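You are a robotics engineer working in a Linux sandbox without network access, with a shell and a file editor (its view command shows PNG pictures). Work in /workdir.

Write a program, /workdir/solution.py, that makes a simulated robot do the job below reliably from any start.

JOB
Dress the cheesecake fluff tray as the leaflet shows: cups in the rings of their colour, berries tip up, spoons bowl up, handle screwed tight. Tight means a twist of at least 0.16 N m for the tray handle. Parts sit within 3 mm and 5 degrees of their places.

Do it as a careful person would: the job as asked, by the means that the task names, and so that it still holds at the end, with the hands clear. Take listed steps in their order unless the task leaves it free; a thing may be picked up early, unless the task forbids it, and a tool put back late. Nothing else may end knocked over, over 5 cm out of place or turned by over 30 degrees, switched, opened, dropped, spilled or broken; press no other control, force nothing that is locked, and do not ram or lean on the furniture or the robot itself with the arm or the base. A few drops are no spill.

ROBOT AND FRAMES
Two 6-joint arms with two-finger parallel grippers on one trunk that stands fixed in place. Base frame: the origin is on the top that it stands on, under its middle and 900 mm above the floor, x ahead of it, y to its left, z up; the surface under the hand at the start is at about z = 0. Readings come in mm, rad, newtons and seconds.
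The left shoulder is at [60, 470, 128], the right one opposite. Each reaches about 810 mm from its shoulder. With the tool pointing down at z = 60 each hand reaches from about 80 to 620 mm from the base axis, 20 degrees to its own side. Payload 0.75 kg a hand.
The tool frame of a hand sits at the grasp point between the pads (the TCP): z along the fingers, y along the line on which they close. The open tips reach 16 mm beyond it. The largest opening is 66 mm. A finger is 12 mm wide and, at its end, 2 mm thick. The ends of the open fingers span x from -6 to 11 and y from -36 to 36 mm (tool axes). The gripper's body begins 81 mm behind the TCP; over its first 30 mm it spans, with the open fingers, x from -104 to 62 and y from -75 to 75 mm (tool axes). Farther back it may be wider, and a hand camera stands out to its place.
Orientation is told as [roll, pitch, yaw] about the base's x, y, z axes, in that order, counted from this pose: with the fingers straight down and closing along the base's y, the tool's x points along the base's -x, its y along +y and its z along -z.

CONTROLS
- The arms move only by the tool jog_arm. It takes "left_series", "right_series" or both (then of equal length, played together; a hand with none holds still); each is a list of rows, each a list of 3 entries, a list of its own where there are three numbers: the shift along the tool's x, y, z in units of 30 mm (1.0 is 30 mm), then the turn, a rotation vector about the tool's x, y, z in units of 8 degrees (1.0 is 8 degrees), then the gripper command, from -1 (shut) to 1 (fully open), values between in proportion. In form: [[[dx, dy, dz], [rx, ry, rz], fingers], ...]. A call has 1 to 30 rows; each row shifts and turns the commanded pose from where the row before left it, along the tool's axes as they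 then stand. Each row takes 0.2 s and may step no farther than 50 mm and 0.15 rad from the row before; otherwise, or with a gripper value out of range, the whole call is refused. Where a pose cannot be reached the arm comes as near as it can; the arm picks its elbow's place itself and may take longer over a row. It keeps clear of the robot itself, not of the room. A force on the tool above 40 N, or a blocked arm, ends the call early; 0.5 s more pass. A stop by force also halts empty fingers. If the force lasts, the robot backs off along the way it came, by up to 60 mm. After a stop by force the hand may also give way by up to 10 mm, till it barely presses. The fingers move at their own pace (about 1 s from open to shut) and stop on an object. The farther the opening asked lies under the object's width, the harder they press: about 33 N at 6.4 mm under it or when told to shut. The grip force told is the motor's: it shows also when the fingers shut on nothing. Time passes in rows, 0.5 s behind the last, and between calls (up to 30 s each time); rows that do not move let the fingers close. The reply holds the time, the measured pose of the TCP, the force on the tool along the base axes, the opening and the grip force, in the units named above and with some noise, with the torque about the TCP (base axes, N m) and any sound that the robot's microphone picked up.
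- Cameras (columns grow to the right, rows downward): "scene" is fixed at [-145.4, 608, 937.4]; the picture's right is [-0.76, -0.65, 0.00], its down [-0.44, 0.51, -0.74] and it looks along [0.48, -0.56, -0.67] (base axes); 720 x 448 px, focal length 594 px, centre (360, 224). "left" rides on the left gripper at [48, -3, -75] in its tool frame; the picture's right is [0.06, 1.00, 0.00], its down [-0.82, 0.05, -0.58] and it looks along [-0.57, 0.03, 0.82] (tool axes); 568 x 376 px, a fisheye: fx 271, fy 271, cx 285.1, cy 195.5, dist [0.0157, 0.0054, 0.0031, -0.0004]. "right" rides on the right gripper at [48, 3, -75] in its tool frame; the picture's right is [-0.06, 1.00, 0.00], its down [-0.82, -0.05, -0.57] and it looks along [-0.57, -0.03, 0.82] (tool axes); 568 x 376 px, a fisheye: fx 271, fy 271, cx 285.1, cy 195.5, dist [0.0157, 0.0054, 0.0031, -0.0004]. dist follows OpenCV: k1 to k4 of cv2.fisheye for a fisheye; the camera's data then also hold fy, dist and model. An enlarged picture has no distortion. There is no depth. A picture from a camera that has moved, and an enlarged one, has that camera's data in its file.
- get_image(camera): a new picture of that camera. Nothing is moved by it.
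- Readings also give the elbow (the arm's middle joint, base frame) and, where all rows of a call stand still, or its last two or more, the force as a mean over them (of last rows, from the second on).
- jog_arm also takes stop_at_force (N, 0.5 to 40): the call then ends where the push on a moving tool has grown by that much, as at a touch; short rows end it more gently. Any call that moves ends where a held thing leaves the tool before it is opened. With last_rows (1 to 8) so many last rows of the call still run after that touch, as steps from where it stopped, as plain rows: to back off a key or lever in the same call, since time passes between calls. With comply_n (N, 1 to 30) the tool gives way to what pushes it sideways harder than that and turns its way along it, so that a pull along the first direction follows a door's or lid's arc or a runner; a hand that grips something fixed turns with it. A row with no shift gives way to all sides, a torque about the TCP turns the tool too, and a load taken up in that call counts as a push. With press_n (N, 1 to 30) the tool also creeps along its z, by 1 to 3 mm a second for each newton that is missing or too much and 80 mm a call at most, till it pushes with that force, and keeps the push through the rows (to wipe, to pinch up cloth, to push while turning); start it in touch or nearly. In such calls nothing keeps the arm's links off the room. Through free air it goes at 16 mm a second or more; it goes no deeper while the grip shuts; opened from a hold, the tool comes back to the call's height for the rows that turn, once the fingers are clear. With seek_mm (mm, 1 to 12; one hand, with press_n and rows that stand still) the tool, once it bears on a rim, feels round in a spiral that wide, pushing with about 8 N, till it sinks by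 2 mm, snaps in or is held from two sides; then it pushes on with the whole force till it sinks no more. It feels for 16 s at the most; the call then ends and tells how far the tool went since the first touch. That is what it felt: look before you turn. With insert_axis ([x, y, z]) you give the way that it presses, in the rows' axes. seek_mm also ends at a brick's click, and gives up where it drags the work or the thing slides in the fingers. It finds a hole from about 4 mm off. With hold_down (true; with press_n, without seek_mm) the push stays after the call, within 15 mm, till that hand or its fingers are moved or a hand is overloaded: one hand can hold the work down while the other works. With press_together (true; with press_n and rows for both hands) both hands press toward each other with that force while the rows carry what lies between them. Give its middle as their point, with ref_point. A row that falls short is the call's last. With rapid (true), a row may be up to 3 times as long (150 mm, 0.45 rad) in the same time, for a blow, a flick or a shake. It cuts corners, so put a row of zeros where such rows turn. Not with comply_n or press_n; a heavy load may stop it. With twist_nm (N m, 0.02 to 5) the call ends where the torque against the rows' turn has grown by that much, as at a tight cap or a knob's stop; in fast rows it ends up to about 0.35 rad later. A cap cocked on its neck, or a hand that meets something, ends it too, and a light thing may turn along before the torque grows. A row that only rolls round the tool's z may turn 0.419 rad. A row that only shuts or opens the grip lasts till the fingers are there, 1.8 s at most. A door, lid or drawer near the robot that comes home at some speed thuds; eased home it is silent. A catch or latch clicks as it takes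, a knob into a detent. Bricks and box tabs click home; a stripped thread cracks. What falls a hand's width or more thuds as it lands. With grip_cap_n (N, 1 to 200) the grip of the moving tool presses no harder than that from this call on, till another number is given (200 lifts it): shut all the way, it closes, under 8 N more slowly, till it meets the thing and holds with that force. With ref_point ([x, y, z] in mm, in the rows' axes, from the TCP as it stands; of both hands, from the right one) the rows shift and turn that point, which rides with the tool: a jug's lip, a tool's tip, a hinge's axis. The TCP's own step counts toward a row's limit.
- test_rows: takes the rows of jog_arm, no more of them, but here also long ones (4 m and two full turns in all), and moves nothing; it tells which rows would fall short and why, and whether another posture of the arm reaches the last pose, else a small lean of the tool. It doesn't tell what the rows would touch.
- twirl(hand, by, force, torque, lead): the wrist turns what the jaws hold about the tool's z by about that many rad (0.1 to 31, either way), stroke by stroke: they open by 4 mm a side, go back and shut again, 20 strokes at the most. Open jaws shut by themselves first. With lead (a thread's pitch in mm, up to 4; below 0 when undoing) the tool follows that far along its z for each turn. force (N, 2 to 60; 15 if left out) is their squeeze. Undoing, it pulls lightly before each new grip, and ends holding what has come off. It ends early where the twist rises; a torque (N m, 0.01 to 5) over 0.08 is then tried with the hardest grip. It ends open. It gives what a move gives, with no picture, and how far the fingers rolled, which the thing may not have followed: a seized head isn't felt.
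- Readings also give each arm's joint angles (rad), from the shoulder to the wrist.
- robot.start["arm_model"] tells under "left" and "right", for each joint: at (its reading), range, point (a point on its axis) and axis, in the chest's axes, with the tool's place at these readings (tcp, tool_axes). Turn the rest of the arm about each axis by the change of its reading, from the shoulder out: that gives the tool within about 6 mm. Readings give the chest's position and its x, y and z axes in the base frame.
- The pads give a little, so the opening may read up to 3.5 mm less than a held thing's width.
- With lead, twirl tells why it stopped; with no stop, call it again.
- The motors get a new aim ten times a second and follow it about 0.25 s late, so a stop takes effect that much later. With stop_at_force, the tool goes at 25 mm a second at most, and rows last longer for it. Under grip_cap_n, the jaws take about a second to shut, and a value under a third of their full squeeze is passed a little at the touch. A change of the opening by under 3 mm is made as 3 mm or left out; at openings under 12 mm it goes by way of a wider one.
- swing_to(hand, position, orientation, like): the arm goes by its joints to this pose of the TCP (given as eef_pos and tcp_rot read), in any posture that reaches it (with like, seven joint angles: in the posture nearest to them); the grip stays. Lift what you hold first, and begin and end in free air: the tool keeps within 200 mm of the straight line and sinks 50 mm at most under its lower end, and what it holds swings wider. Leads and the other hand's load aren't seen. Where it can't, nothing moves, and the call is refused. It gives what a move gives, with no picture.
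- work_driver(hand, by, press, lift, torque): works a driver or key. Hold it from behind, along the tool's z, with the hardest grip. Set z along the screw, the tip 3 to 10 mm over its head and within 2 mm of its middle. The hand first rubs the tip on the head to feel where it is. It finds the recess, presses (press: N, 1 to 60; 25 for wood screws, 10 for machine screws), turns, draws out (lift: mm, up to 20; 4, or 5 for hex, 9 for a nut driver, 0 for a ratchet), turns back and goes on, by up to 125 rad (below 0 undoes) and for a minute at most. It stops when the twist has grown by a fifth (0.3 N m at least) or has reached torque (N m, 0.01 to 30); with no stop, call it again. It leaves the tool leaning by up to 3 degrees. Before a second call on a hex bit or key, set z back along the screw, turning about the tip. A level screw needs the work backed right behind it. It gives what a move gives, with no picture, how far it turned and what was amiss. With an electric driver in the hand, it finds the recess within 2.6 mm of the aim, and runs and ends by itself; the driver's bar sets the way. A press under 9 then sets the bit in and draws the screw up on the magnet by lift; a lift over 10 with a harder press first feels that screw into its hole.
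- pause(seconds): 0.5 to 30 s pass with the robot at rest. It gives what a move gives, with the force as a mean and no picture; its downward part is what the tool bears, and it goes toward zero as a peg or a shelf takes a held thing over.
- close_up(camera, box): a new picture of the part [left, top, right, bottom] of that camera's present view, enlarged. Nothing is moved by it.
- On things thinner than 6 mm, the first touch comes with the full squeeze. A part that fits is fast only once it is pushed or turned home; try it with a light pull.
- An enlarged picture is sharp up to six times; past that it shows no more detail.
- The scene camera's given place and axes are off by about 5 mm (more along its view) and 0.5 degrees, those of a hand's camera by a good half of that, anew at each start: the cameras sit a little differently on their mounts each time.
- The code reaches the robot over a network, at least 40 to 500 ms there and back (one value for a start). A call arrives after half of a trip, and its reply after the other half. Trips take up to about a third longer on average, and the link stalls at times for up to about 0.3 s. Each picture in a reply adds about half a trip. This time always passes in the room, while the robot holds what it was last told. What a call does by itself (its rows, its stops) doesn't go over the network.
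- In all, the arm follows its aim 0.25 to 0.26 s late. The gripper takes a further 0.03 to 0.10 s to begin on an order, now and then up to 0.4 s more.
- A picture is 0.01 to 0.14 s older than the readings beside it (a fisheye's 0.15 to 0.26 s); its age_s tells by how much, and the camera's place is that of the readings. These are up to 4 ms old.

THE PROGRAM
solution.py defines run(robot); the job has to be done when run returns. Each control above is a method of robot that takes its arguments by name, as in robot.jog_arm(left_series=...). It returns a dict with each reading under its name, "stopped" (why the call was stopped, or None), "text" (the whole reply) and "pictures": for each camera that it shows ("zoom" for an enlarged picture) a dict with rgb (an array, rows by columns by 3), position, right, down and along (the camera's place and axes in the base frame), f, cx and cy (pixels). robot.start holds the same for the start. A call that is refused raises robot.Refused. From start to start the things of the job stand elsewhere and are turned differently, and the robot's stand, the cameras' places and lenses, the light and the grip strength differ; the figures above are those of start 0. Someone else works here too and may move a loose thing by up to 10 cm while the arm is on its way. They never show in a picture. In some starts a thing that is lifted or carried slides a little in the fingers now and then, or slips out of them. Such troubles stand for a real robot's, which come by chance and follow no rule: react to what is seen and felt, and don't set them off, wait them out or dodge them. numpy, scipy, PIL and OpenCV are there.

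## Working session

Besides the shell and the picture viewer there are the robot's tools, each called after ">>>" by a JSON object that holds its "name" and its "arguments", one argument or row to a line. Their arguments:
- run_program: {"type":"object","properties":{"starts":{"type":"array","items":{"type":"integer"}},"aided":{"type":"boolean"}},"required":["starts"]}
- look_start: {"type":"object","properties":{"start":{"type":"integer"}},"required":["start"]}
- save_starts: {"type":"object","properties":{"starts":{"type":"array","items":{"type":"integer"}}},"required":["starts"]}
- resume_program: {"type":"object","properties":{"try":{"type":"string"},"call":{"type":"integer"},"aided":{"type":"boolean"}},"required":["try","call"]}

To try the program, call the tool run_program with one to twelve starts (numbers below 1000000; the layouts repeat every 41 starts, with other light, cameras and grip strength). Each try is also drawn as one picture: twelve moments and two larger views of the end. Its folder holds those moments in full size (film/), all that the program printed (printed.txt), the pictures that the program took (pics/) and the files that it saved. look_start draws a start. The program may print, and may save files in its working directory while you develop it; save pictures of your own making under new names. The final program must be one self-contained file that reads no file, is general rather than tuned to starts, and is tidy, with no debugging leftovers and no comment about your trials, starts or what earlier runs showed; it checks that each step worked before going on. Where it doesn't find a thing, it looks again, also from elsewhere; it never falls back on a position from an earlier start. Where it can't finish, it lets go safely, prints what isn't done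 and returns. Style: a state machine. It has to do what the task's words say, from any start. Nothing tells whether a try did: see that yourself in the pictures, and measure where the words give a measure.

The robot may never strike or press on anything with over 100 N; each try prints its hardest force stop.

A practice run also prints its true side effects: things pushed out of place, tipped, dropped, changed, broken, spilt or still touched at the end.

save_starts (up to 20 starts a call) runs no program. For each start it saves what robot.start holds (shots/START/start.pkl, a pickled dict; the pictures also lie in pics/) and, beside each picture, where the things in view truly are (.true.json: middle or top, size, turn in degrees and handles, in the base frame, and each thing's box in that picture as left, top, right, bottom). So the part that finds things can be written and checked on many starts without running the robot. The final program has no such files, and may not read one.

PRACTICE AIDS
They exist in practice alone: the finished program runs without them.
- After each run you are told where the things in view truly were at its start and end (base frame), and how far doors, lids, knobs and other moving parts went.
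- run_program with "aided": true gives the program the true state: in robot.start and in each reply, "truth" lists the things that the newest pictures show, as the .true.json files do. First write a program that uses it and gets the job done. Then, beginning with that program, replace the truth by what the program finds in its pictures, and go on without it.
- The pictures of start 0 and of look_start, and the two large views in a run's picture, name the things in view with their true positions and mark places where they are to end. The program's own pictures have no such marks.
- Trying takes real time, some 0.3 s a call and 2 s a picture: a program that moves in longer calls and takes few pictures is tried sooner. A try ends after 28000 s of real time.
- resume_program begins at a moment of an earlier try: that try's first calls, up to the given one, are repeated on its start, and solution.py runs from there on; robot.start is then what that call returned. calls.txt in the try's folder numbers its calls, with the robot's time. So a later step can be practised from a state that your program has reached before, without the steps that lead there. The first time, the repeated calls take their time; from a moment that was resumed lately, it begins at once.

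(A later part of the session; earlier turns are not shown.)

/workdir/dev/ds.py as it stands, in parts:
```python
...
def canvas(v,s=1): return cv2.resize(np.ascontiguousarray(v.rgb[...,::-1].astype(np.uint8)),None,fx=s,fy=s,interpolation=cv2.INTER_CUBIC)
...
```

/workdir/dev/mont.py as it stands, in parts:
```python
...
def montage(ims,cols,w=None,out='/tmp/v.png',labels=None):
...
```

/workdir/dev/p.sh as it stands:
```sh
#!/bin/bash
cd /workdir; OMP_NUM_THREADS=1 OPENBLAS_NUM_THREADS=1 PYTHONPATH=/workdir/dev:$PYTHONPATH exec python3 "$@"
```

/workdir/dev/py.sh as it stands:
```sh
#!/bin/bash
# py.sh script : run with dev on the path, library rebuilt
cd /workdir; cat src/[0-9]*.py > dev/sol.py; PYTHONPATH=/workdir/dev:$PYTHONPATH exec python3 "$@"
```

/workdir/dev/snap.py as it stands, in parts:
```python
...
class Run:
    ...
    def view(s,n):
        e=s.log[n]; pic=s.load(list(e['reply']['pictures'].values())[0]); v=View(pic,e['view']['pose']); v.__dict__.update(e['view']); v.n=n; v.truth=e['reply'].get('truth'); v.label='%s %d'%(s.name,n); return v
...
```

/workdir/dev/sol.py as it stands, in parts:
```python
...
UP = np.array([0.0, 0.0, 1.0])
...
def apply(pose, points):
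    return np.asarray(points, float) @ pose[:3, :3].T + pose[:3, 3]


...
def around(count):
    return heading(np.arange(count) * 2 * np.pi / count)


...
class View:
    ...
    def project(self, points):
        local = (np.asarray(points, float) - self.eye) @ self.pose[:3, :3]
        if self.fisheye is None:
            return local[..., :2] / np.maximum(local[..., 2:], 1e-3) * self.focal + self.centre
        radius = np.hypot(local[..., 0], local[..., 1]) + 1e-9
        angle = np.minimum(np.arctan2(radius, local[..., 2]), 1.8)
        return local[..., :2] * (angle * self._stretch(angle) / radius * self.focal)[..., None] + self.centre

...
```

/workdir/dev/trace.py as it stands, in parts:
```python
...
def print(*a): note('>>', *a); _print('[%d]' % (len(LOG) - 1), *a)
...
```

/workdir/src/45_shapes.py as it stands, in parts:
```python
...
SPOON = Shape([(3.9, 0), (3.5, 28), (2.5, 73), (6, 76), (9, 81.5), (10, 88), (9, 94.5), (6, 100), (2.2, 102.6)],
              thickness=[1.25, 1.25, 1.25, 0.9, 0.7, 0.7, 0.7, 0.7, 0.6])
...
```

```bash
cd /workdir; cat dev/snap.py dev/pics.py; cat src/30_arm.py
```

```text
import sys,pickle,io,os,time,numpy as np,cv2
sys.path.insert(0,'/workdir/dev'); import sol; from sol import *
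from mont import montage
from ds import canvas,dots,crop
from ft import draw
np.set_printoptions(precision=1,suppress=True,linewidth=200)
class Run:
    def __init__(s,name):
        import glob; d=sorted(glob.glob('/workdir/runs/'+name+'*'))[0]; f=d+'/log2.pkl' if os.path.exists(d+'/log2.pkl') else d+'/log.pkl'
        s.log,s.fits,s.snaps=pickle.load(open(f,'rb')); s.name=name; s.dir=d
        for p in s.log[0]['reply']['pictures'].values(): s.load(p)
    def load(s,p):
        if isinstance(p['rgb'],tuple): at,shape=p['rgb']; p['rgb']=np.memmap(s.dir+'/rgb.bin',np.uint8,'r',at,shape)
        return p
    def view(s,n):
        e=s.log[n]; pic=s.load(list(e['reply']['pictures'].values())[0]); v=View(pic,e['view']['pose']); v.__dict__.update(e['view']); v.n=n; v.truth=e['reply'].get('truth'); v.label='%s %d'%(s.name,n); return v
    def job(s,n,state=None,k=-1):
        n,name,data=[x for x in s.snaps if x[0]==n and state in (None,x[1])][k]
        class Rb:
            class Refused(Exception): pass
            start=s.log[0]['reply']; i=n
            def __getattr__(r,name):
                def call(**k):
                    Rb.i+=1
                    while name in('get_image','close_up') and s.log[Rb.i]['name'] not in ('get_image','close_up'): Rb.i+=1
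                    if name not in('get_image','close_up') and s.log[Rb.i]['name'] in ('get_image','close_up'):
                        Rb.i-=1
                    for p in s.log[Rb.i]['reply']['pictures'].values(): s.load(p)
                    return s.log[Rb.i]['reply']
                return call
        rb=Rb()
        class U(pickle.Unpickler):
            def persistent_load(u,p):
                if p[0]=='robot': return rb
                if p[0]=='view': return s.view(p[1]) if p[1] is not None else View(s.log[0]['reply']['pictures']['left'],np.eye(4))
                if p[0]=='global': return getattr(sol,p[1])
                return p[1]
        return U(io.BytesIO(data)).load()
    def states(s,name): return [n for n,x,_ in s.snaps if x==name]
    def shown(s,n,scale=1.5,cropit=True):
        v=s.view(n); im=canvas(v,scale); P=[]
        for f,c in zip([f for f in s.fits if f['n']==n],[(0,255,0),(255,0,255),(255,255,0),(0,128,255)]*9): dots(im,f['pixels'],scale,c,.8); P.append(f['pixels'])
        cv2.putText(im,str(n),(5,15),0,.5,(0,255,255)); return im
import sys; from snap import *
# pics.py RUN n n n : raw pictures
r=Run(sys.argv[1]); ims=[];L=[]
for n in [int(x) for x in sys.argv[2:]]:
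    while r.log[n]['name'] not in('get_image','close_up'): n+=1
    ims.append(r.shown(n,1.0)); L.append(str(n))
montage(ims,4,w=360,labels=['']*len(ims))
# ---------------------------------------------------------------- the arms

PINCH = np.array([3.7, 0.0, 13.0])     # where the fingertips bear on a thing, tool frame
FULL_OPENING = 65.9
WRIST_TO_TCP = 200.0
LEAST_WRIST_BEND = 0.33                # a straighter wrist cannot follow its rows


class Chain:
    """An arm as its motors see it, and the errors by which the real arm differs from that."""

    # joint zeros, base shift and turn, camera shift and turn, bending under the hand's weight
    EXPECTED = np.r_[0.02, 0.01, 0.015, 0.05, 0.04, 0.04, 15, 15, 8, 0.008, 0.008, 0.1,
                     2.5, 2.5, 2.5, 0.005, 0.005, 0.005, 1e-6, 0.002, 0.003, 0.006, 0.006, 1e-6]

    def __init__(self, start, side):
        model = start["arm_model"][side]
        self.driven = [i for i, axis in enumerate(model["axis"]) if np.any(axis)]
        chest = np.array(start[side + "_eef_pos"]) - model["tcp"]
        self.rest = np.array(model["at"])[self.driven]
        self.limits = np.array(model["range"])[self.driven]
        self.points = np.array(model["point"])[self.driven] + chest
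        self.axes = unit(np.array(model["axis"])[self.driven])
        self.tool = frame(model["tcp"] + chest, orthonormal(model["tool_axes"]))
        self.mount = invert(read_pose(start, side)) @ camera_frame(start["pictures"][side])
        self.length = np.linalg.norm(np.diff(self.points[[1, 2, 4]], axis=0), axis=1).sum()
        self.errors = np.zeros(len(self.EXPECTED))

    def nominal(self, angles):
        """Tool pose, Jacobian and joint places for these joint angles."""
        pose, axes, points = np.eye(4), np.empty((6, 3)), np.empty((6, 3))
        for i in range(6):
            axes[i], points[i] = pose[:3, :3] @ self.axes[i], apply(pose, self.points[i])
            turn = rot(self.axes[i] * (angles[i] - self.rest[i]))
            pose = pose @ frame(self.points[i] - turn @ self.points[i], turn)
        pose = pose @ self.tool
        return pose, np.vstack([np.cross(axes, pose[:3, 3] - points).T, axes.T]), points

    def weight_torques(self, angles):
        pose, jacobian, _ = self.nominal(angles)
        return -0.01 * (lever(-125 * pose[:3, 2]) @ jacobian)[2]

    def real(self, angles):
        """As nominal, for the arm with its errors."""
        bent = angles + self.errors[:6] + self.errors[18:] * self.weight_torques(angles)
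        pose, jacobian, points = self.nominal(bent)
        base = nudge(frame(self.points[1]), self.errors[6:12]) @ frame(-self.points[1])
        return base @ pose, np.kron(np.eye(2), base[:3, :3]) @ jacobian, apply(base, points)

    @property
    def shoulder(self):
        return self.points[1] + self.errors[6:9]

    def strain(self, pose):
        """How far the arm has to stretch for a tool pose; 1 is as far as it can."""
        return np.linalg.norm(apply(pose, [0, 0, -WRIST_TO_TCP]) - self.shoulder) / (self.length - 6)

    def real_mount(self):
        return nudge(self.mount, self.errors[12:18])

    def solve(self, target, angles, model):
        """The joint angles near these at which the model has the target pose, or None."""
        for _ in range(40):
            pose, jacobian, _ = model(angles)
            step = np.linalg.solve(jacobian, difference(target, pose))
            largest = np.abs(step).max()
            angles = angles + step * min(1.0, 0.25 / (largest + 1e-12))
            if largest < 2e-4:
                return angles
        return None

    def calibrate(self, sightings, fingers):
        """Fits the errors to camera poses seen at known joint angles and to the camera's pose on the tool.

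        Gives how far each sighting lies from the fit, in its own standard deviations.
        """
        trust = np.ones(len(sightings))
        for _ in range(6):
            normal = np.diag(1 / self.EXPECTED ** 2)
            pull = -normal @ self.errors
            misfits = []
            for (angles, seen, information), share in zip(sightings, trust):
                tool, jacobian, _ = self.real(angles)
                camera = tool @ self.real_mount()
                joints = lever(camera[:3, 3] - tool[:3, 3]) @ jacobian
                effect = np.hstack([joints, lever(camera[:3, 3] - self.shoulder), np.kron(np.eye(2), tool[:3, :3]),
                                    joints * self.weight_torques(angles)])
                misfit = difference(seen, camera)
                misfits.append(np.sqrt(misfit @ information @ misfit / 6))
                normal = normal + share * effect.T @ information @ effect
                pull = pull + share * effect.T @ information @ misfit
            if fingers is not None:
                normal[12:18, 12:18] += fingers[1]
                pull[12:18] += fingers[1] @ difference(fingers[0], self.real_mount())
            self.errors = self.errors + np.linalg.solve(normal, pull)
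            misfits = np.array(misfits)
            trust = 1 / (1 + (misfits / max(3.0, 2 * np.median(misfits))) ** 2)
        return misfits


def read_pose(reply, side):
    rotation = Rotation.from_euler("xyz", reply[side + "_tcp_rot"]).as_matrix() @ HAND_DOWN
    return frame(reply[side + "_eef_pos"], rotation)


class Friction:
    """How far each joint trails its command, learnt from the moves made.

    The state holds, six values each: the offset of the commanded pose, the dead bands, their
    growth with the load, the sag under the load, and a part that drifts as the joints turn.
    """

    OFFSET = np.r_[4.0, 4.0, 4.0, 0.01, 0.01, 0.01]

    def __init__(self, chain):
        self.chain, self.origin = chain, chain.tool[:3, 3]
        self.state = np.r_[np.zeros(6), 0.0027, 0.005, 0.009, 0.003, 0.004, 0.003, 0, 0.003, 0, 0, 0, 0,
                           0, -0.005, -0.003, 0, 0, 0, np.zeros(6)]
        self.doubt = np.diag(np.r_[self.OFFSET, 0.3 * self.state[6:12], 0, 0.001, 0, 0, 0, 0,
                                   0, 0.003, 0.002, 0.003, 0.003, 0, np.full(6, 0.002)] ** 2)

    def _terms(self, angles, side):
        pose, jacobian, _ = self.chain.nominal(angles)
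        load = self.chain.weight_torques(angles)
        return np.hstack([np.linalg.solve(jacobian, lever(pose[:3, 3] - self.origin)), np.diag(side),
                          np.diag(side * np.abs(load)), np.diag(load), np.eye(6)])

    def lag(self, angles, side):
        return self._terms(angles, side) @ self.state

    def side(self, angles, lag):
        """Where in its dead band each joint lies, from -1 to 1."""
        middle = self.lag(angles, np.zeros(6))
        return np.clip((lag - middle) / (self.lag(angles, np.ones(6)) - middle), -1, 1)

    def forget_offset(self, origin):
        self.origin = origin
        self.state[:6] = self.doubt[:6] = self.doubt[:, :6] = 0
        self.doubt[:6, :6] = np.diag(self.OFFSET ** 2)

    def learn(self, angles, lag, side, travel):
        keep = np.r_[np.ones(24), np.full(6, np.exp(-0.02 - 3 * np.abs(travel).max()))]
        self.state *= keep
        self.doubt = self.doubt * np.outer(keep, keep) + np.diag(1 - keep ** 2) * 0.003 ** 2
        for row, seen, way, far in zip(self._terms(angles, side), lag, side, travel):
            if abs(way) > 0.99 and abs(far) > 0.0015:
                surprise = seen - row @ self.state
                noise = 0.0025 ** 2 + 0.15 * surprise ** 2
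                gain = self.doubt @ row / (row @ self.doubt @ row + noise)
                self.state += gain * surprise
                self.doubt -= np.outer(gain, row @ self.doubt)
        self.state[6:18] = np.maximum(self.state[6:18], np.r_[np.full(6, 0.001), np.zeros(6)])


class Arm:
    """Moves one hand to real poses and takes its pictures."""

    def __init__(self, robot, side):
        self.robot, self.side = robot, side
        self.chain = Chain(robot.start, side)
        self.friction = Friction(self.chain)
        self.lens = View(robot.start["pictures"][side], np.eye(4))
        self.sign = 1 if side == "left" else -1
        self.grip = 1.0
        self.cast = np.zeros(3)     # the colour cast that is taken out of its camera's pictures
        self.angles = self.chain.rest
        self.read(robot.start)
        self.command = self.angles.copy()

    def read(self, reply):
        self.reply = reply
        rough = np.array(reply[self.side + "_joint angles"])[self.chain.driven]
        self._locate(read_pose(reply, self.side), rough)
        self.opening = reply[self.side + "_width"]

    def _locate(self, pose, rough):
        exact = self.chain.solve(pose, rough, self.chain.nominal)
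        self.angles = exact if exact is not None and np.abs(exact - rough).max() < 0.05 else rough

    @property
    def pose(self):
        return self.chain.real(self.angles)[0]

    def _view(self, take):
        """The view that a call gives; a grainy picture is averaged with one or two more."""
        pictures = [take()]
        pictures += [take() for level in (2.0, 2.6) if grain(pictures[0]["rgb"]) > level]
        self._locate(camera_frame(pictures[-1]) @ invert(self.chain.mount), self.angles)
        view = View(pictures[-1], None)
        view.rgb = np.float32(np.mean([one["rgb"] for one in pictures], 0) * np.exp(self.cast.max() - self.cast))
        view.angles, view.opening = self.angles, self.opening
        return self.posed(view)

    def posed(self, view):
        """A view of this arm's with the poses of its hand and camera as the arm's model now has them."""
        view.hand = self.chain.real(view.angles)[0]
        view.pose = view.hand @ self.chain.real_mount()
        return view

    def look(self):
        return self._view(lambda: self.robot.get_image(camera=self.side)["pictures"][self.side])

    def look_at(self, points, margin=12):
        """An enlarged picture of what lies round these points."""
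        self.lens.pose = self.pose @ self.chain.real_mount()
        pixels = self.lens.project(np.atleast_2d(points))
        half = np.clip(np.ptp(pixels, axis=0).max() / 2 + margin, 45, self.lens.size.min() / 2 - 1)
        middle = np.clip((pixels.min(0) + pixels.max(0)) / 2, half, self.lens.size - half)
        box = [int(v) for v in np.r_[middle - half, middle + half]]
        return self._view(lambda: self.robot.close_up(camera=self.side, box=box)["pictures"]["zoom"])

    def trace(self, poses, stride=25.0, angles=None):
        """Joint angles along straight lines through the poses, easing off at the end; None if out of reach."""
        angles = self.angles if angles is None else angles
        here, path = self.chain.real(angles)[0], []
        for goal in poses:
            change = difference(goal, here)
            length = max(np.linalg.norm(change[:3]), 250 * np.linalg.norm(change[3:]), 1e-6)
            marks = list(np.linspace(0, 1, int(np.ceil(length / stride)) + 1)[1:])
            if goal is poses[-1] and length / len(marks) > 6:
                marks.insert(-1, 1 - 0.3 / len(marks))
            for mark in marks:
                angles = self.chain.solve(nudge(here, change * mark), angles, self.chain.real)
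                if angles is None or not self.within_limits(angles):
                    return None
                path.append(angles)
            here = goal
        return path

    def within_limits(self, angles):
        low, high = self.chain.limits.T
        points = self.chain.nominal(angles)[2]
        bend = np.cross(points[2] - points[1], points[4] - points[2]) @ np.cross(UP, points[4] - points[1])
        stretch = np.linalg.norm(points[4] - points[1])
        return (np.all((angles > low + 0.04) & (angles < high - 0.04)) and angles[4] > LEAST_WRIST_BEND
                and bend > 0 and stretch < self.chain.length - 3)

    def reach(self, *poses):
        """Joint angles at each of these poses when the arm comes from its usual posture; None if out of reach."""
        if any(self.chain.strain(pose) > 0.99 for pose in poses):
            return None
        angles, postures = self.chain.rest.copy(), []
        angles[0] = bearing(apply(poses[0], [0, 0, -WRIST_TO_TCP]) - self.chain.shoulder)
        angles[5] = 0.0
        for pose in poses:
            path = self.trace([pose], 70.0, angles)
            if path is None:
                return None
            angles = path[-1]
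            postures.append(angles)
        return postures

    def _rows(self, commands):
        """Rows for jog_arm, and the joint command that each ends at."""
        rows, ends, last = [], [], self.command
        for command in commands:
            here = self.chain.nominal(last)[0]
            change = difference(self.chain.nominal(command)[0], here)
            parts = int(max(np.linalg.norm(change[:3]) / 45, np.linalg.norm(change[3:]) / 0.135)) + 1
            for part in range(1, parts + 1):
                ends.append(last + (command - last) * part / parts)
                there = self.chain.nominal(ends[-1])[0]
                step = invert(here) @ there
                rows.append([(step[:3, 3] / 30).tolist(), (np.degrees(rotvec(step[:3, :3])) / 8).tolist(), self.grip])
                here = there
            last = command
        return rows, ends

    def _jog(self, rows, **options):
        self.read(self.robot.jog_arm(**{self.side + "_series": rows}, **options))
        if self.reply["stopped"] or "out of reach" in self.reply["text"]:
            self.command = self.angles.copy()
            self.friction.forget_offset(self.pose[:3, 3])
            raise Trouble("the %s arm was %s" % (self.side, self.reply["stopped"] or "short of its aim"))

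    def move(self, *poses, stride=25.0, free=True):
        """Moves through the poses with each joint's lag added; free tells that nothing is touched on the way."""
        path = self.trace(poses, stride)
        if path is None:
            raise Trouble("the %s arm cannot reach a pose it needs" % self.side)
        previous = turned = self.angles
        side = self.friction.side(previous, self.command - previous)
        commands = []
        for angles in path:
            step = angles - previous
            turned = np.where(step * side < 0, previous, turned)
            side = np.clip(side + step / 0.0006, -1, 1)
            commands.append(angles + self.friction.lag(angles, side))
            previous = angles
        rows, ends = self._rows(commands + commands[-1:])
        for first in range(0, len(rows), 30):
            self._jog(rows[first:first + 30])
            self.command = ends[min(first + 30, len(rows)) - 1]
        if free:
            self.friction.learn(self.angles, self.command - self.angles, side, previous - turned)

    def miss(self, target, point=PINCH):
        """How far a point of the tool frame lies from where the target pose would put it."""
        return apply(self.pose, point) - apply(target, point)

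    def aimed(self, target, point=PINCH):
        """The pose that puts a point of the tool frame where the target does, and leaves a slight lean as it is."""
        turn = difference(self.pose, target)[3:]
        rotation = rot(turn * min(1.0, 0.012 / (np.linalg.norm(turn) + 1e-9))) @ target[:3, :3]
        return frame(apply(target, point) - rotation @ point, rotation)

    def settle(self, target, point=PINCH, within=(0.7, 0.7, 1.5), tries=6, free=True):
        """Corrects in small steps till the point of the tool frame is where the target pose puts it."""
        for attempt in range(tries):
            if np.linalg.norm(self.miss(target, point) / within) < 1 + 0.12 * attempt:
                break
            self.move(self.aimed(target, point), free=free)

    def set_opening(self, opening, force=200):
        self.grip = float(np.clip(2 * opening / FULL_OPENING - 1, -1, 1))
        self._jog([[[0, 0, 0], [0, 0, 0], self.grip]] * 3, grip_cap_n=force)

    def twist(self):
        """The torque that resists a clockwise turn of the hand about its fingers."""
        return float(-np.array(self.reply[self.side + "_wrist_torque"]) @ self.pose[:3, 2])
```

```bash
cd /workdir; cat dev/mont.py | head -20; bash dev/py.sh dev/pics.py 027_start41 258 259 260 271 273 288 305 323 339 341 359 361; ls -t /tmp/*.png /workdir/*.png 2>/dev/null | head -3
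```

```text
import sys,cv2,numpy as np
def montage(ims,cols,w=None,out='/tmp/v.png',labels=None):
    h0,w0=ims[0].shape[:2]; w=w or w0; h=int(h0*w/w0)
    o=[]
    for i,im in enumerate(ims):
        s=min(w/im.shape[1],h/im.shape[0]); r=cv2.resize(np.ascontiguousarray(im),None,fx=s,fy=s,interpolation=cv2.INTER_AREA if s<1 else cv2.INTER_CUBIC)[:h,:w]
        c=np.zeros((h,w,3),np.uint8); c[:r.shape[0],:r.shape[1]]=r
        cv2.putText(c,str(labels[i] if labels else i),(4,16),0,0.55,(0,255,255),1); o.append(c)
    while len(o)%cols: o.append(np.zeros_like(o[0]))
    cv2.imwrite(out,np.vstack([np.hstack(o[i:i+cols]) for i in range(0,len(o),cols)]))
if __name__=='__main__':
    montage([cv2.imread(f) for f in sys.argv[3:]],int(sys.argv[1]),int(sys.argv[2]),labels=[f.split('/')[-1][:-4] for f in sys.argv[3:]])
/tmp/v.png
/tmp/v2.png
/tmp/v1.png
```

View /tmp/v.png

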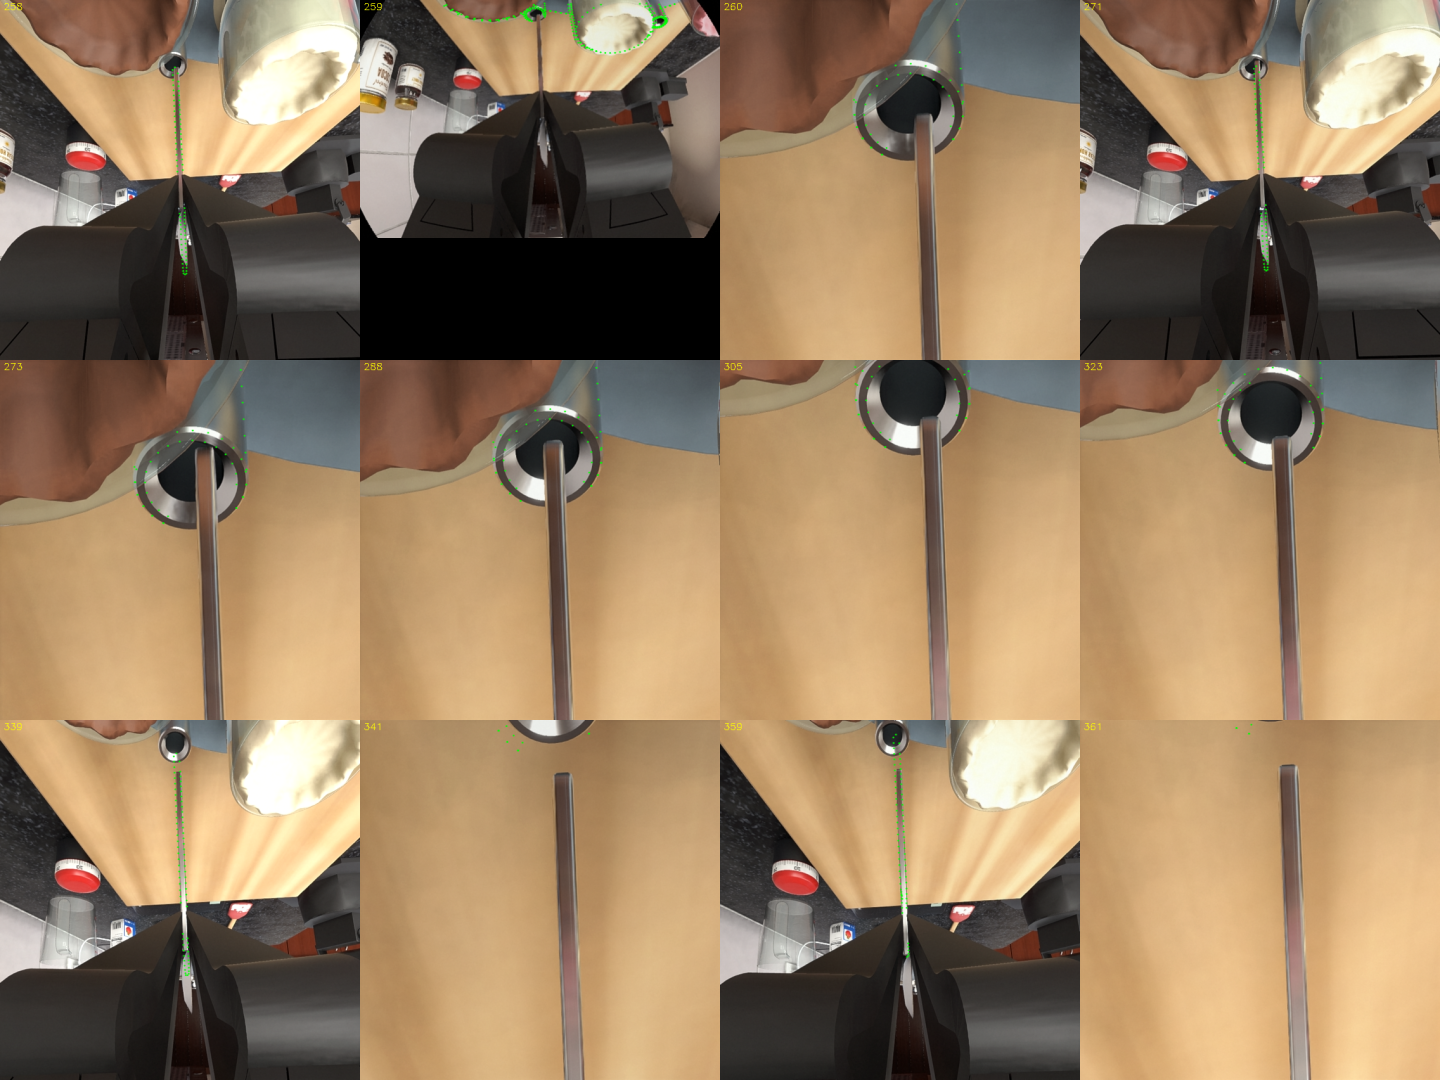

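```bash
cd /workdir; cat src/45_shapes.py | sed -n 1,215p
```

```text
# ---------------------------------------------------------------- things and their outlines

class Shape:
    """A solid lofted about z from (radius, height) levels, with its foot at the origin.

    rings are circles (radius, height) that show as lines, and glass is a clear shape round it.
    With thickness, the half thickness along x at each level, the sections are flat bars.
    """

    def __init__(self, levels, rings=(), thickness=None, glass=None, red=False, facets=36):
        radii, heights = np.array(levels, float).T
        run = np.r_[0, np.cumsum(np.hypot(np.diff(radii), np.diff(heights)))]
        marks = np.unique(np.concatenate([np.linspace(a, b, int((b - a) / 3) + 2) for a, b in zip(run, run[1:])]))
        self.radii, self.heights = np.interp(marks, run, radii), np.interp(marks, run, heights)
        self.radius, self.height, self.red, self.flat = radii.max(), heights.max(), red, thickness is not None
        self.glass, self.roughness = glass, 0.9 if red else 0.25
        if self.flat:
            widths = np.c_[np.interp(marks, run, thickness), self.radii, 0 * marks]
            sections = widths[:, None] * [[1, 1, 0], [-1, 1, 0], [-1, -1, 0], [1, -1, 0]]
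        else:
            sections = self.radii[:, None, None] * around(facets)
        self.mesh = sections + self.heights[:, None, None] * UP
        beside = np.roll(self.mesh, -1, 1)
        normals = unit(np.cross(beside[:-1] - self.mesh[1:], beside[1:] - self.mesh[:-1]))
        caps = np.broadcast_to(UP, normals[:1].shape)
        self.normals = np.concatenate([-caps, normals, caps])
        self.rings = np.reshape([radius * around(facets) + height * UP for radius, height in rings], (-1, facets, 3))

    def edges(self, eye):
        """Middles, spans and outward ways of the edges that show from an eye in the shape's frame."""
        mesh, normals = self.mesh, self.normals
        front = np.sum(normals * (eye - np.concatenate([mesh[:1], mesh])), -1) > 0
        level = front[:-1] != front[1:]
        upright = (front != np.roll(front, 1, 1))[1:-1]
        starts = np.vstack([mesh[level], mesh[:-1][upright], self.rings.reshape(-1, 3)])
        ends = np.vstack([np.roll(mesh, -1, 1)[level], mesh[1:][upright], np.roll(self.rings, -1, 1).reshape(-1, 3)])
        outward = np.vstack([(normals[:-1] + normals[1:])[level], (normals + np.roll(normals, 1, 1))[1:-1][upright],
                             self.rings.reshape(-1, 3) * [1, 1, 0]])
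        own = (starts + ends) / 2, ends - starts, unit(outward)
        return [np.vstack(pair) for pair in zip(own, self.glass.edges(eye))] if self.glass else own

    def corners(self, pose):
        return apply(pose, np.vstack([part.mesh.reshape(-1, 3) for part in (self, self.glass) if part]))

    def resting(self, rotation, point):
        """The pose at which the shape, turned like this, has its middle over a point and touches down at its height."""
        pose = frame(point - rotation[:, 2] * self.height / 2, rotation)
        return shifted(pose, UP * (point[2] - self.corners(pose)[:, 2].min()))

    def holds(self, points):
        """Which points, in the shape's frame, lie inside it."""
        radius = np.interp(points[:, 2], self.heights, self.radii, 0, 0)
        return np.hypot(points[:, 0], points[:, 1]) < radius

    def hides(self, eye, points, slack):
        """Which points lie behind the solid, grown by slack; all in the shape's frame."""
        way = points - eye
        nearest = -(way[:, :2] @ eye[:2]) / (np.sum(way[:, :2] ** 2, 1) + 1e-9)
        shares = np.c_[nearest, (self.heights - eye[2]) / (way[:, 2:] + 1e-9)]
        probes = eye + shares[..., None] * way[:, None]
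        radius = np.interp(probes[..., 2], self.heights, self.radii)
        inside = (np.hypot(probes[..., 0], probes[..., 1]) < radius + slack) & (shares > 0)
        inside &= (probes[..., 2] > self.heights[0] - 0.01) & (probes[..., 2] < self.height + 0.01)
        return np.any(inside & ((1 - shares) * np.linalg.norm(way, axis=1)[:, None] > 1.0), 1)


CUP = Shape([(20.2, 0), (20.2, 14), (22.6, 19), (24.7, 26), (25.8, 32), (26.3, 38), (26.3, 62.5), (22.5, 66.6)],
            [(26.6, 62.5)], glass=Shape([(24.5, 18), (27.2, 27), (28.2, 36), (28.2, 62)]))
CUP_RIM, DISH = 62.0, 60.0      # heights over a cup's foot of its rim and of the hollow in its fluff
BERRY = Shape([(8, 0), (11.7, 2.6), (13.9, 8.6), (13.3, 14.6), (11.3, 21.1), (7.9, 26.6), (3.6, 30.6), (0.8, 31.9)],
              red=True)
BERRY_WAIST = 13.0
BERRY_MIDDLE = np.array([0.8, 0.5, 0.0])    # from the middle of its waist
SPOON = Shape([(3.9, 0), (3.5, 28), (2.5, 73), (6, 76), (9, 81.5), (10, 88), (9, 94.5), (6, 100), (2.2, 102.6)],
              thickness=[1.25, 1.25, 1.25, 0.9, 0.7, 0.7, 0.7, 0.7, 0.6])
HANDLE = Shape([(9, 0), (9, 12), (5, 19), (5, 111), (10, 112), (14, 118), (15, 132), (12, 142)],
               [(9, 12), (12, 142)])
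TUBE = Shape([(9, 0), (9, 26)], [(8.8, 26), (5.6, 26), (4.5, 25)], facets=24)
SLEEVE = Shape([(7.9, 0), (7.9, 28)], [(7.9, 28), (6.5, 28), (4.6, 26.5)], facets=24)
RING = Shape([(29, -0.1), (29, 0)], [(22.6, 0)], facets=48)
PLATE = Shape([(120, -10), (120, 0)], [(120, 0)], facets=144)
STUD = Shape([(11.1, 0), (11.1, 3.5), (4, 3.6), (4, 16)], [(11.1, 3.5)], facets=24)


def behind_fingers(view, points):
    """Which points the fingers of the hand that took the picture hide."""
    planes = np.array([[0, 0, 1, 16.5], [-1, 0, 0.4, 8.5], [1, 0, 0.26, 14.7],
                       [0, -1, -0.1, -0.8], [0, 1, 0.48, 10.5], [0, 0, -1, 70]])
    hidden = np.zeros(len(points), bool)
    for side in (-1, 1):
        local = apply(invert(view.hand), np.vstack([view.eye, points])) * [1, side, 1] - [0, view.opening / 2, 0]
        beyond = local @ planes[:, :3].T - planes[:, 3]
        at_eye, at_point = beyond[0], beyond[1:]
        share = at_eye / (at_eye - at_point + 1e-9)
        enter = np.where(at_eye > 0, np.where(at_point > 0, 2, share), 0).max(1)
        hidden |= enter < np.where(at_point > 0, share, 1).min(1)
    return hidden


def in_sight(view, points):
    """The pixels of the points, and which of them the picture shows past the fingers."""
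    pixels = view.project(points)
    return pixels, view.contains(pixels) & ~behind_fingers(view, points.reshape(-1, 3)).reshape(pixels.shape[:-1])


def redness(rgb):
    return np.log((rgb[..., 0] + 8) / (rgb[..., 1] + 8))


def disc(radius):
    return cv2.getStructuringElement(cv2.MORPH_ELLIPSE, (2 * radius + 1,) * 2)


def red_mask(view):
    """How surely each pixel shows a berry. An enlarged picture also shows its pitted skin where shade dulls the red."""
    if "mask" not in view.fields:
        red = redness(cv2.GaussianBlur(view.rgb, (0, 0), 0.6))
        mask, seeds = np.clip((red - 0.35) / 0.6, 0, 1), disc(2)
        if view.fisheye is None:
            pits = gaussian_filter(np.hypot(*gradients(gaussian_filter(red, 1.0))), 1.5)
            near = cv2.dilate(np.float32(gaussian_filter(red, 2.0) > 0.9), disc(20))
            mask, seeds = np.clip(np.maximum((red - 1.2) / 0.4, near * (pits / 0.035 - 0.5)), 0, 1), disc(5)
        view.fields["mask"] = cv2.morphologyEx(mask, cv2.MORPH_CLOSE, seeds)
    return view.fields["mask"]


def gradients(image):
    return cv2.Sobel(image, cv2.CV_32F, 1, 0) / 8, cv2.Sobel(image, cv2.CV_32F, 0, 1) / 8


def line_field(rgb):
    """The sharp edges of a picture as vectors at twice their angle."""
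    mix = np.float32([[0.33, 1.5, 0], [0.34, -1.5, 1.5], [0.33, 0, -1.5]])
    layers = cv2.split(np.log(rgb + 20) @ mix)
    gx, gy = gradients(cv2.merge([gaussian_filter(layer, blur) for layer, blur in zip(layers, (0.9, 1.5, 1.5))]))
    power = np.sum(gx ** 2 + gy ** 2, -1)
    around_it = cv2.GaussianBlur(power, (0, 0), 2.5) + 4 * np.percentile(power, 35) + 1e-6
    way = unit(np.stack([np.sum(gx ** 2 - gy ** 2, -1), np.sum(2 * gx * gy, -1)], -1))
    return way * np.clip(power / around_it - 0.7, 0, 1.5)[..., None]


def edge_field(view, red, blur=0):
    """A picture's line field, or with red the outward ways of its red patches."""
    if (red, blur) not in view.fields:
        if blur:
            field = cv2.GaussianBlur(edge_field(view, red), (0, 0), blur) * np.hypot(1, blur)
        elif red:
            field = -4 * np.stack(gradients(cv2.GaussianBlur(red_mask(view), (0, 0), 1.0)), -1)
        else:
            field = line_field(view.rgb)
        view.fields[red, blur] = field.astype(np.float32)
    return view.fields[red, blur]


class Outline:
    """The edges that parts (shape, pose) should show in a picture, and how they move with a twist about origin."""

    def __init__(self, view, parts, origin, others=()):
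        self.view, self.red = view, parts[0][0].red
        pieces = []
        for shape, pose in parts:
            points, spans, outward = shape.edges(apply(invert(pose), view.eye))
            pieces.append((apply(pose, points), spans @ pose[:3, :3].T, outward @ pose[:3, :3].T))
        points, spans, outward = (np.vstack(column) for column in zip(*pieces))
        pixels = view.project(points)
        spans = view.project(points + spans / 2) - view.project(points - spans / 2)
        lengths = np.linalg.norm(spans, axis=1)
        keep = view.contains(pixels)
        for shape, pose in parts:
            if not shape.flat:
                keep &= ~shape.hides(*(apply(invert(pose), p) for p in (view.eye, points)), -0.6)
        whole = np.sum(lengths[keep | ~view.contains(pixels)])
        keep &= ~behind_fingers(view, points)
        for shape, pose in others:
            if keep.any() and in_the_way(view.eye, points[keep], shape, pose):
                keep &= ~shape.hides(*(apply(invert(pose), p) for p in (view.eye, points)), 0.5)
        self.points, self.pixels, self.lengths = points[keep], pixels[keep], lengths[keep]
        self.shown = self.lengths.sum() / (whole + 1e-9)
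        shifts = np.stack([view.project(self.points + 0.1 * axis) - self.pixels for axis in np.eye(3)], -1) * 10
        self.motion = np.concatenate([shifts, np.cross((self.points - origin)[:, None], shifts)], -1)
        normals = unit(spans[keep, ::-1] * [1, -1])
        self.normals = normals * np.sign(np.einsum("nk,nkj,nj->n", normals, shifts, outward[keep]) + 1e-9)[:, None]
        x, y = self.normals.T
        self.probes = self.normals if self.red else np.c_[x ** 2 - y ** 2, 2 * x * y]
        self.across = np.einsum("nk,nkj->nj", self.normals, self.motion)

    def response(self, pixels, blur=0):
        """How well the picture's edges agree with each edge of the outline, put at these pixels."""
        field = self.view.colours(pixels, edge_field(self.view, self.red, blur))
        return np.einsum("...nk,nk->...n", field, self.probes) * self.view.contains(pixels, 1)

    def merit(self, pixels, slack):
        """The mean response of the outline put at these pixels, each good to slack mm."""
        blur = max(1, round(self.view.scale(self.points.mean(0)) * slack))
        return np.clip(self.response(pixels, blur), -0.5, 1.0) @ self.lengths / self.lengths.sum()

    def nearest_edges(self, reach):
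        """For each edge, how far off along its normal the picture shows one, and how strongly."""
        offsets = np.arange(-2 * reach - 1.5, 2 * reach + 1.6, 0.5)
        response = np.maximum(self.response(self.pixels + offsets[:, None, None] * self.normals), 0)
        peak = np.clip((response * np.exp(-0.5 * (offsets / reach) ** 2)[:, None]).argmax(0), 3, len(offsets) - 4)
        window = peak + np.arange(-3, 4)[:, None]
        near = np.take_along_axis(response, window, 0) ** 2
        return np.sum(near * offsets[window], 0) / (near.sum(0) + 1e-9), np.minimum(np.sqrt(near.max(0)) / 0.5, 1)


def in_the_way(eye, points, shape, pose):
    """Whether the ball round a shape comes between an eye and any of the points."""
    way, centre = points - eye, apply(pose, UP * shape.height / 2)
    share = np.clip(way @ (centre - eye) / np.sum(way ** 2, 1), 0, 1)
    return np.linalg.norm(eye + share[:, None] * way - centre, axis=1).min() < np.hypot(shape.radius, shape.height / 2)


def covariance(shift, turn, axes=np.eye(3)):
    """The covariance of a twist with these standard deviations along and about the given axes."""
```

```bash
cd /workdir; cat src/20_view.py; cat src/40_tray.py | head -30
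```

```text
# ---------------------------------------------------------------- pictures

def camera_frame(picture):
    return frame(picture["position"], orthonormal([picture["right"], picture["down"], picture["along"]]))


class View:
    """A picture together with the pose of the camera that took it."""

    def __init__(self, picture, pose):
        self.rgb = np.asarray(picture["rgb"], np.float32)
        self.pose = pose
        self.focal = picture["f"]
        self.centre = np.array([picture["cx"], picture["cy"]]) - 0.5
        self.fisheye = np.array(picture["dist"]) if picture.get("model") == "fisheye" else None
        self.size = np.array(self.rgb.shape[1::-1])
        self.fields = {}

    @property
    def eye(self):
        return self.pose[:3, 3]

    def moved(self, by):
        """The same picture, with its camera and hand moved."""
        view = copy(self)
        view.pose, view.hand = by @ self.pose, by @ self.hand
        return view

    def _stretch(self, angle):
        return 1 + np.polyval(np.r_[self.fisheye[::-1], 0.0], angle ** 2)

    def project(self, points):
        local = (np.asarray(points, float) - self.eye) @ self.pose[:3, :3]
        if self.fisheye is None:
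            return local[..., :2] / np.maximum(local[..., 2:], 1e-3) * self.focal + self.centre
        radius = np.hypot(local[..., 0], local[..., 1]) + 1e-9
        angle = np.minimum(np.arctan2(radius, local[..., 2]), 1.8)
        return local[..., :2] * (angle * self._stretch(angle) / radius * self.focal)[..., None] + self.centre

    def ray(self, pixels):
        flat = (np.asarray(pixels, float) - self.centre) / self.focal
        radius = np.linalg.norm(flat, axis=-1, keepdims=True) + 1e-9
        angle = np.arctan(radius)
        if self.fisheye is not None:
            for _ in range(6):
                angle = radius / self._stretch(angle)
        return np.concatenate([flat * np.sin(angle) / radius, np.cos(angle)], -1) @ self.pose[:3, :3].T

    def hit(self, pixels, height):
        ray = self.ray(pixels)
        return self.eye + ray * ((height - self.eye[2]) / np.minimum(ray[..., 2:], -1e-3))

    def contains(self, pixels, margin=4):
        inside = np.all((pixels >= margin) & (pixels <= self.size - 1 - margin), -1)
        if self.fisheye is not None:
            inside &= np.linalg.norm(pixels - self.centre, axis=-1) < 1.06 * self.focal
        return inside

    def colours(self, pixels, image=None):
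        image = self.rgb if image is None else image
        grid = np.asarray(pixels, np.float32).reshape(-1, pixels.shape[-2], 2)
        values = cv2.remap(image, grid, None, cv2.INTER_LINEAR, borderMode=cv2.BORDER_REPLICATE)
        return values.reshape(pixels.shape[:-1] + image.shape[2:])

    def scale(self, point):
        """Pixels per millimetre at a point."""
        return self.focal / np.linalg.norm(point - self.eye)


class Profiles:
    """The colours of a picture along short lines across a model's curves."""

    STEP = 0.5
    PAD = 8

    def __init__(self, view, points, tangents, outward, reach):
        self.points = points
        self.origin = view.project(points)
        along = unit(view.project(points + 0.1 * tangents) - self.origin)
        self.normal = np.stack([along[:, 1], -along[:, 0]], 1)
        side = np.sum((view.project(points + 0.1 * outward) - self.origin) * self.normal, 1)
        self.normal *= np.where(side < 0, -1.0, 1.0)[:, None]
        steps = int(np.ceil(reach / self.STEP)) + self.PAD
        self.offsets = np.arange(-steps, steps + 1) * self.STEP
        line = self.origin[:, None] + self.offsets[:, None] * self.normal[:, None]
        self.rgb = sum(view.colours(line + k * along[:, None]) for k in (-1, 0, 1)) / 3
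        self.in_view = view.contains(self.origin, 6)
        self.taper = np.exp(-0.3 * (self.offsets / reach) ** 2)
        self.taper[:self.PAD] = self.taper[-self.PAD:] = 0

    def slope(self, values):
        """How much the values rise outward across an edge."""
        return gaussian_filter1d(values, 2, axis=1, order=1) * 5

    def best(self, strength):
        """The strongest edge of each line: its pixel, its strength, the colours inside and outside."""
        rows = np.arange(len(strength))
        index = np.clip((strength * self.taper).argmax(1), self.PAD, len(self.offsets) - 1 - self.PAD)
        near = self.rgb[rows[:, None], index[:, None] + np.arange(-5, 6)]
        inside, outside = near[:, 0], near[:, -1]
        step = outside - inside
        share = np.einsum("nkc,nc->nk", near - inside[:, None], step) / (np.sum(step ** 2, 1)[:, None] + 1e-6)
        shift = np.clip(5.5 - np.clip(share, -0.3, 1.3).sum(1), -2.5, 2.5) * self.STEP
        pixels = self.origin + (self.offsets[index] + shift)[:, None] * self.normal
        return pixels, strength[rows, index], inside, outside


def align(view, pose, points, pixels, normals, spread, prior):
    """Moves a rigid model, about the origin of pose, till its points fall on the edges found for them.

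    prior holds the expected size of each part of the twist. Gives the new pose, the
    misfit of each point in pixels and the information matrix of the twist.
    """
    local = apply(invert(pose), points)
    start, stiffness = pose, np.diag(1 / np.asarray(prior, float) ** 2)
    for _ in range(8):
        world = apply(pose, local)
        seen = view.project(world)
        misfit = np.sum((pixels - seen) * normals, 1)
        gradient = np.stack([np.sum((view.project(world + 0.01 * axis) - seen) * normals, 1) / 0.01
                             for axis in np.eye(3)], 1)
        jacobian = np.hstack([gradient, np.cross(world - pose[:3, 3], gradient)])
        weighted = jacobian.T / (spread ** 2 + misfit ** 2)
        information = weighted @ jacobian
        pull = weighted @ misfit - stiffness @ difference(pose, start)
        pose = nudge(pose, np.linalg.solve(information + stiffness, pull))
    return pose, misfit, information


def grain(rgb):
    """The noise in a picture's well-lit parts, in grey levels."""
    grey = np.mean(rgb, -1, dtype=np.float32)
    smooth = cv2.GaussianBlur(grey, (0, 0), 1.2)
    lit = (smooth > 90) & (smooth < 220)
    return 1.48 * np.median(np.abs(grey - smooth)[lit]) if lit.any() else 0.0


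def warmth(rgb):
    return np.log((rgb[..., 0] + 12) / (rgb[..., 2] + 12))


# ---------------------------------------------------------------- the tray and the fingers in a picture

BOARD = 64.0                # height of the board that everything stands on
DECK = BOARD + 18.0         # the tray's upper face
TRAY_RADIUS, RING_RADIUS = 120.0, 29.0
DECK_COLOUR = np.array([156.0, 175.0, 185.0])
WELLS = 80.0 * around(6)    # tray frame: origin on the deck, x through a vanilla ring
SLEEVES = 104.0 * around(12)[1::2]


def tray_outline():
    """Points of the rings' outer edges and of the deck's rim, with the way to the blue side."""
    spokes, rim = around(48), around(144)
    points = np.vstack([well + RING_RADIUS * spokes for well in WELLS] + [TRAY_RADIUS * rim])
    return points, np.vstack([spokes] * 6 + [-rim]), np.arange(len(points)) >= 6 * len(spokes)


def spot_tray(view):
    """The tray's rough pose from a plan view of the picture, or None."""
    cell, half = 3.0, 150
    ticks = np.arange(-half, half + 1) * cell
    middle = view.hit(view.centre, DECK)
    middle = view.eye + unit(middle - view.eye) * [1, 1, 0] * min(np.linalg.norm(middle - view.eye), 1500) * 0.8
    grid = np.stack(np.meshgrid(ticks + middle[0], ticks + middle[1], [DECK], indexing="ij"), -1)[:, :, 0]
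    pixels = view.project(grid)
    plan = view.colours(pixels)
    lit = view.contains(pixels) & (plan.mean(-1) > 55)
    evidences = [np.float32(lit * np.clip((neutral - warmth(plan)) / 0.04, -1, 1) * (warmth(plan) > -0.75))
                 for neutral in (-0.15, -0.03, 0.08, 0.2)]
    offsets = np.stack(np.meshgrid(ticks[half - 45:half + 46], ticks[half - 45:half + 46], indexing="ij"), -1)
```

```bash
cd /workdir; sed -n 215,262p src/45_shapes.py; cat > dev/tip.py <<'EOF'
import sys,glob; from snap import *
# sleeve close-ups before each 'lower' of a spoon, with the model tip drawn
ims=[];L=[]
for d in sorted(glob.glob('/workdir/runs/027_start*')):
    r=Run(d.split('/')[-1]); names=[(n,x) for n,x,_ in r.snaps]
    for i,(n,x) in enumerate(names):
        if x!='lower': continue
        j=r.job(n,'lower')
        if not isinstance(j.part,Spoon): continue
        blocked=names[i+1][1]=='recover'
        if not blocked and np.random.rand()>0.12 and j.seat.blocked==0: continue
        if j.seat.blocked>1: continue
        v=r.view(n); pose=v.hand@j.held; P=v.project(apply(pose,SPOON.mesh[0])); c=v.project(j.goal[:3,3]+UP*27.5)
        im=canvas(v,1.0)
        for p in P: cv2.circle(im,tuple(int(q) for q in p),2,(0,255,0),-1)
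        for p in v.project(j.goal[:3,3]+UP*27.5+6.5*around(24)): cv2.circle(im,tuple(int(q) for q in p),1,(255,0,255),-1)
        x0,y0=(np.clip(c-[90,90],0,v.size-[180,220])).astype(int)
        ims.append(im[y0:y0+220,x0:x0+180]); L.append('%s %d %s%d'%(d[-2:],n,'B' if blocked else 'ok',j.seat.blocked))
print(len(ims),v.size)
montage(ims[:40],8,w=180,labels=L)
EOF
bash dev/p.sh dev/tip.py
```

```text
    """The covariance of a twist with these standard deviations along and about the given axes."""
    basis = np.kron(np.eye(2), axes) * np.r_[np.broadcast_to(shift, 3), np.broadcast_to(turn, 3)]
    return basis @ basis.T + 1e-10 * np.eye(6)


class Fit:
    """Where a picture shows rigid parts (shape, pose) that are expected, with some doubt, to stand about pose.

    Holds the pose found, the information on it, the share of the outline that is in view
    (shown) and the share of that which the picture bears out (score).
    """

    TRIALS = 2500

    def __init__(self, view, parts, pose, doubt, others=()):
        self.view, self.expected, self.others = view, pose, others
        self.parts = [(shape, invert(pose) @ place) for shape, place in parts]
        self.stiffness = np.linalg.inv(doubt)
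        self.pose, self.information, self.score, self.shown = pose, np.zeros((6, 6)), 0.0, 0.0
        roughness = view.scale(pose[:3, 3]) * parts[0][0].roughness
        self.grain, self.play = max(1.0, roughness), roughness if parts[0][0].red else 0.1
        outline = self.outline()
        if len(outline.points) >= 12:
            self.pose = nudge(pose, self._search(outline, doubt))
            self._refine()

    def outline(self):
        return Outline(self.view, [(shape, self.pose @ place) for shape, place in self.parts],
                       self.pose[:3, 3], self.others)

    def _search(self, outline, doubt):
        """The best of many twists, tried ever closer round the best so far on an ever sharper picture."""
        random = np.random.default_rng(0)
        weights = outline.lengths / outline.lengths.sum()
        effect = (outline.across.T * weights) @ outline.across
        blur = int(np.clip(np.sqrt(np.trace(effect @ doubt)) / 4, 1, 8))
        twists, scatter = np.zeros((1, 6)), 1.6 * doubt
        for blur in np.maximum([blur, (blur + 1) // 2, (blur + 3) // 4, 1], int(self.grain / 2)).tolist():
            steps = random.normal(size=(self.TRIALS, 6)) @ np.linalg.cholesky(scatter).T
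            twists = np.vstack([twists, twists[np.arange(self.TRIALS) % len(twists)] + steps])
            moved = (twists @ outline.motion.reshape(-1, 6).T).reshape(len(twists), -1, 2) + outline.pixels
            merit = np.minimum(outline.response(moved, blur), 1.0) @ weights
            merit = merit - 0.006 * np.sum(twists @ self.stiffness * twists, 1)
            twists = twists[np.argsort(-merit)[:40]]
            scatter = np.linalg.inv(4 * self.stiffness + effect / (0.7 * blur) ** 2)
        return twists[0]

    def _refine(self):
27 [568 568]
```

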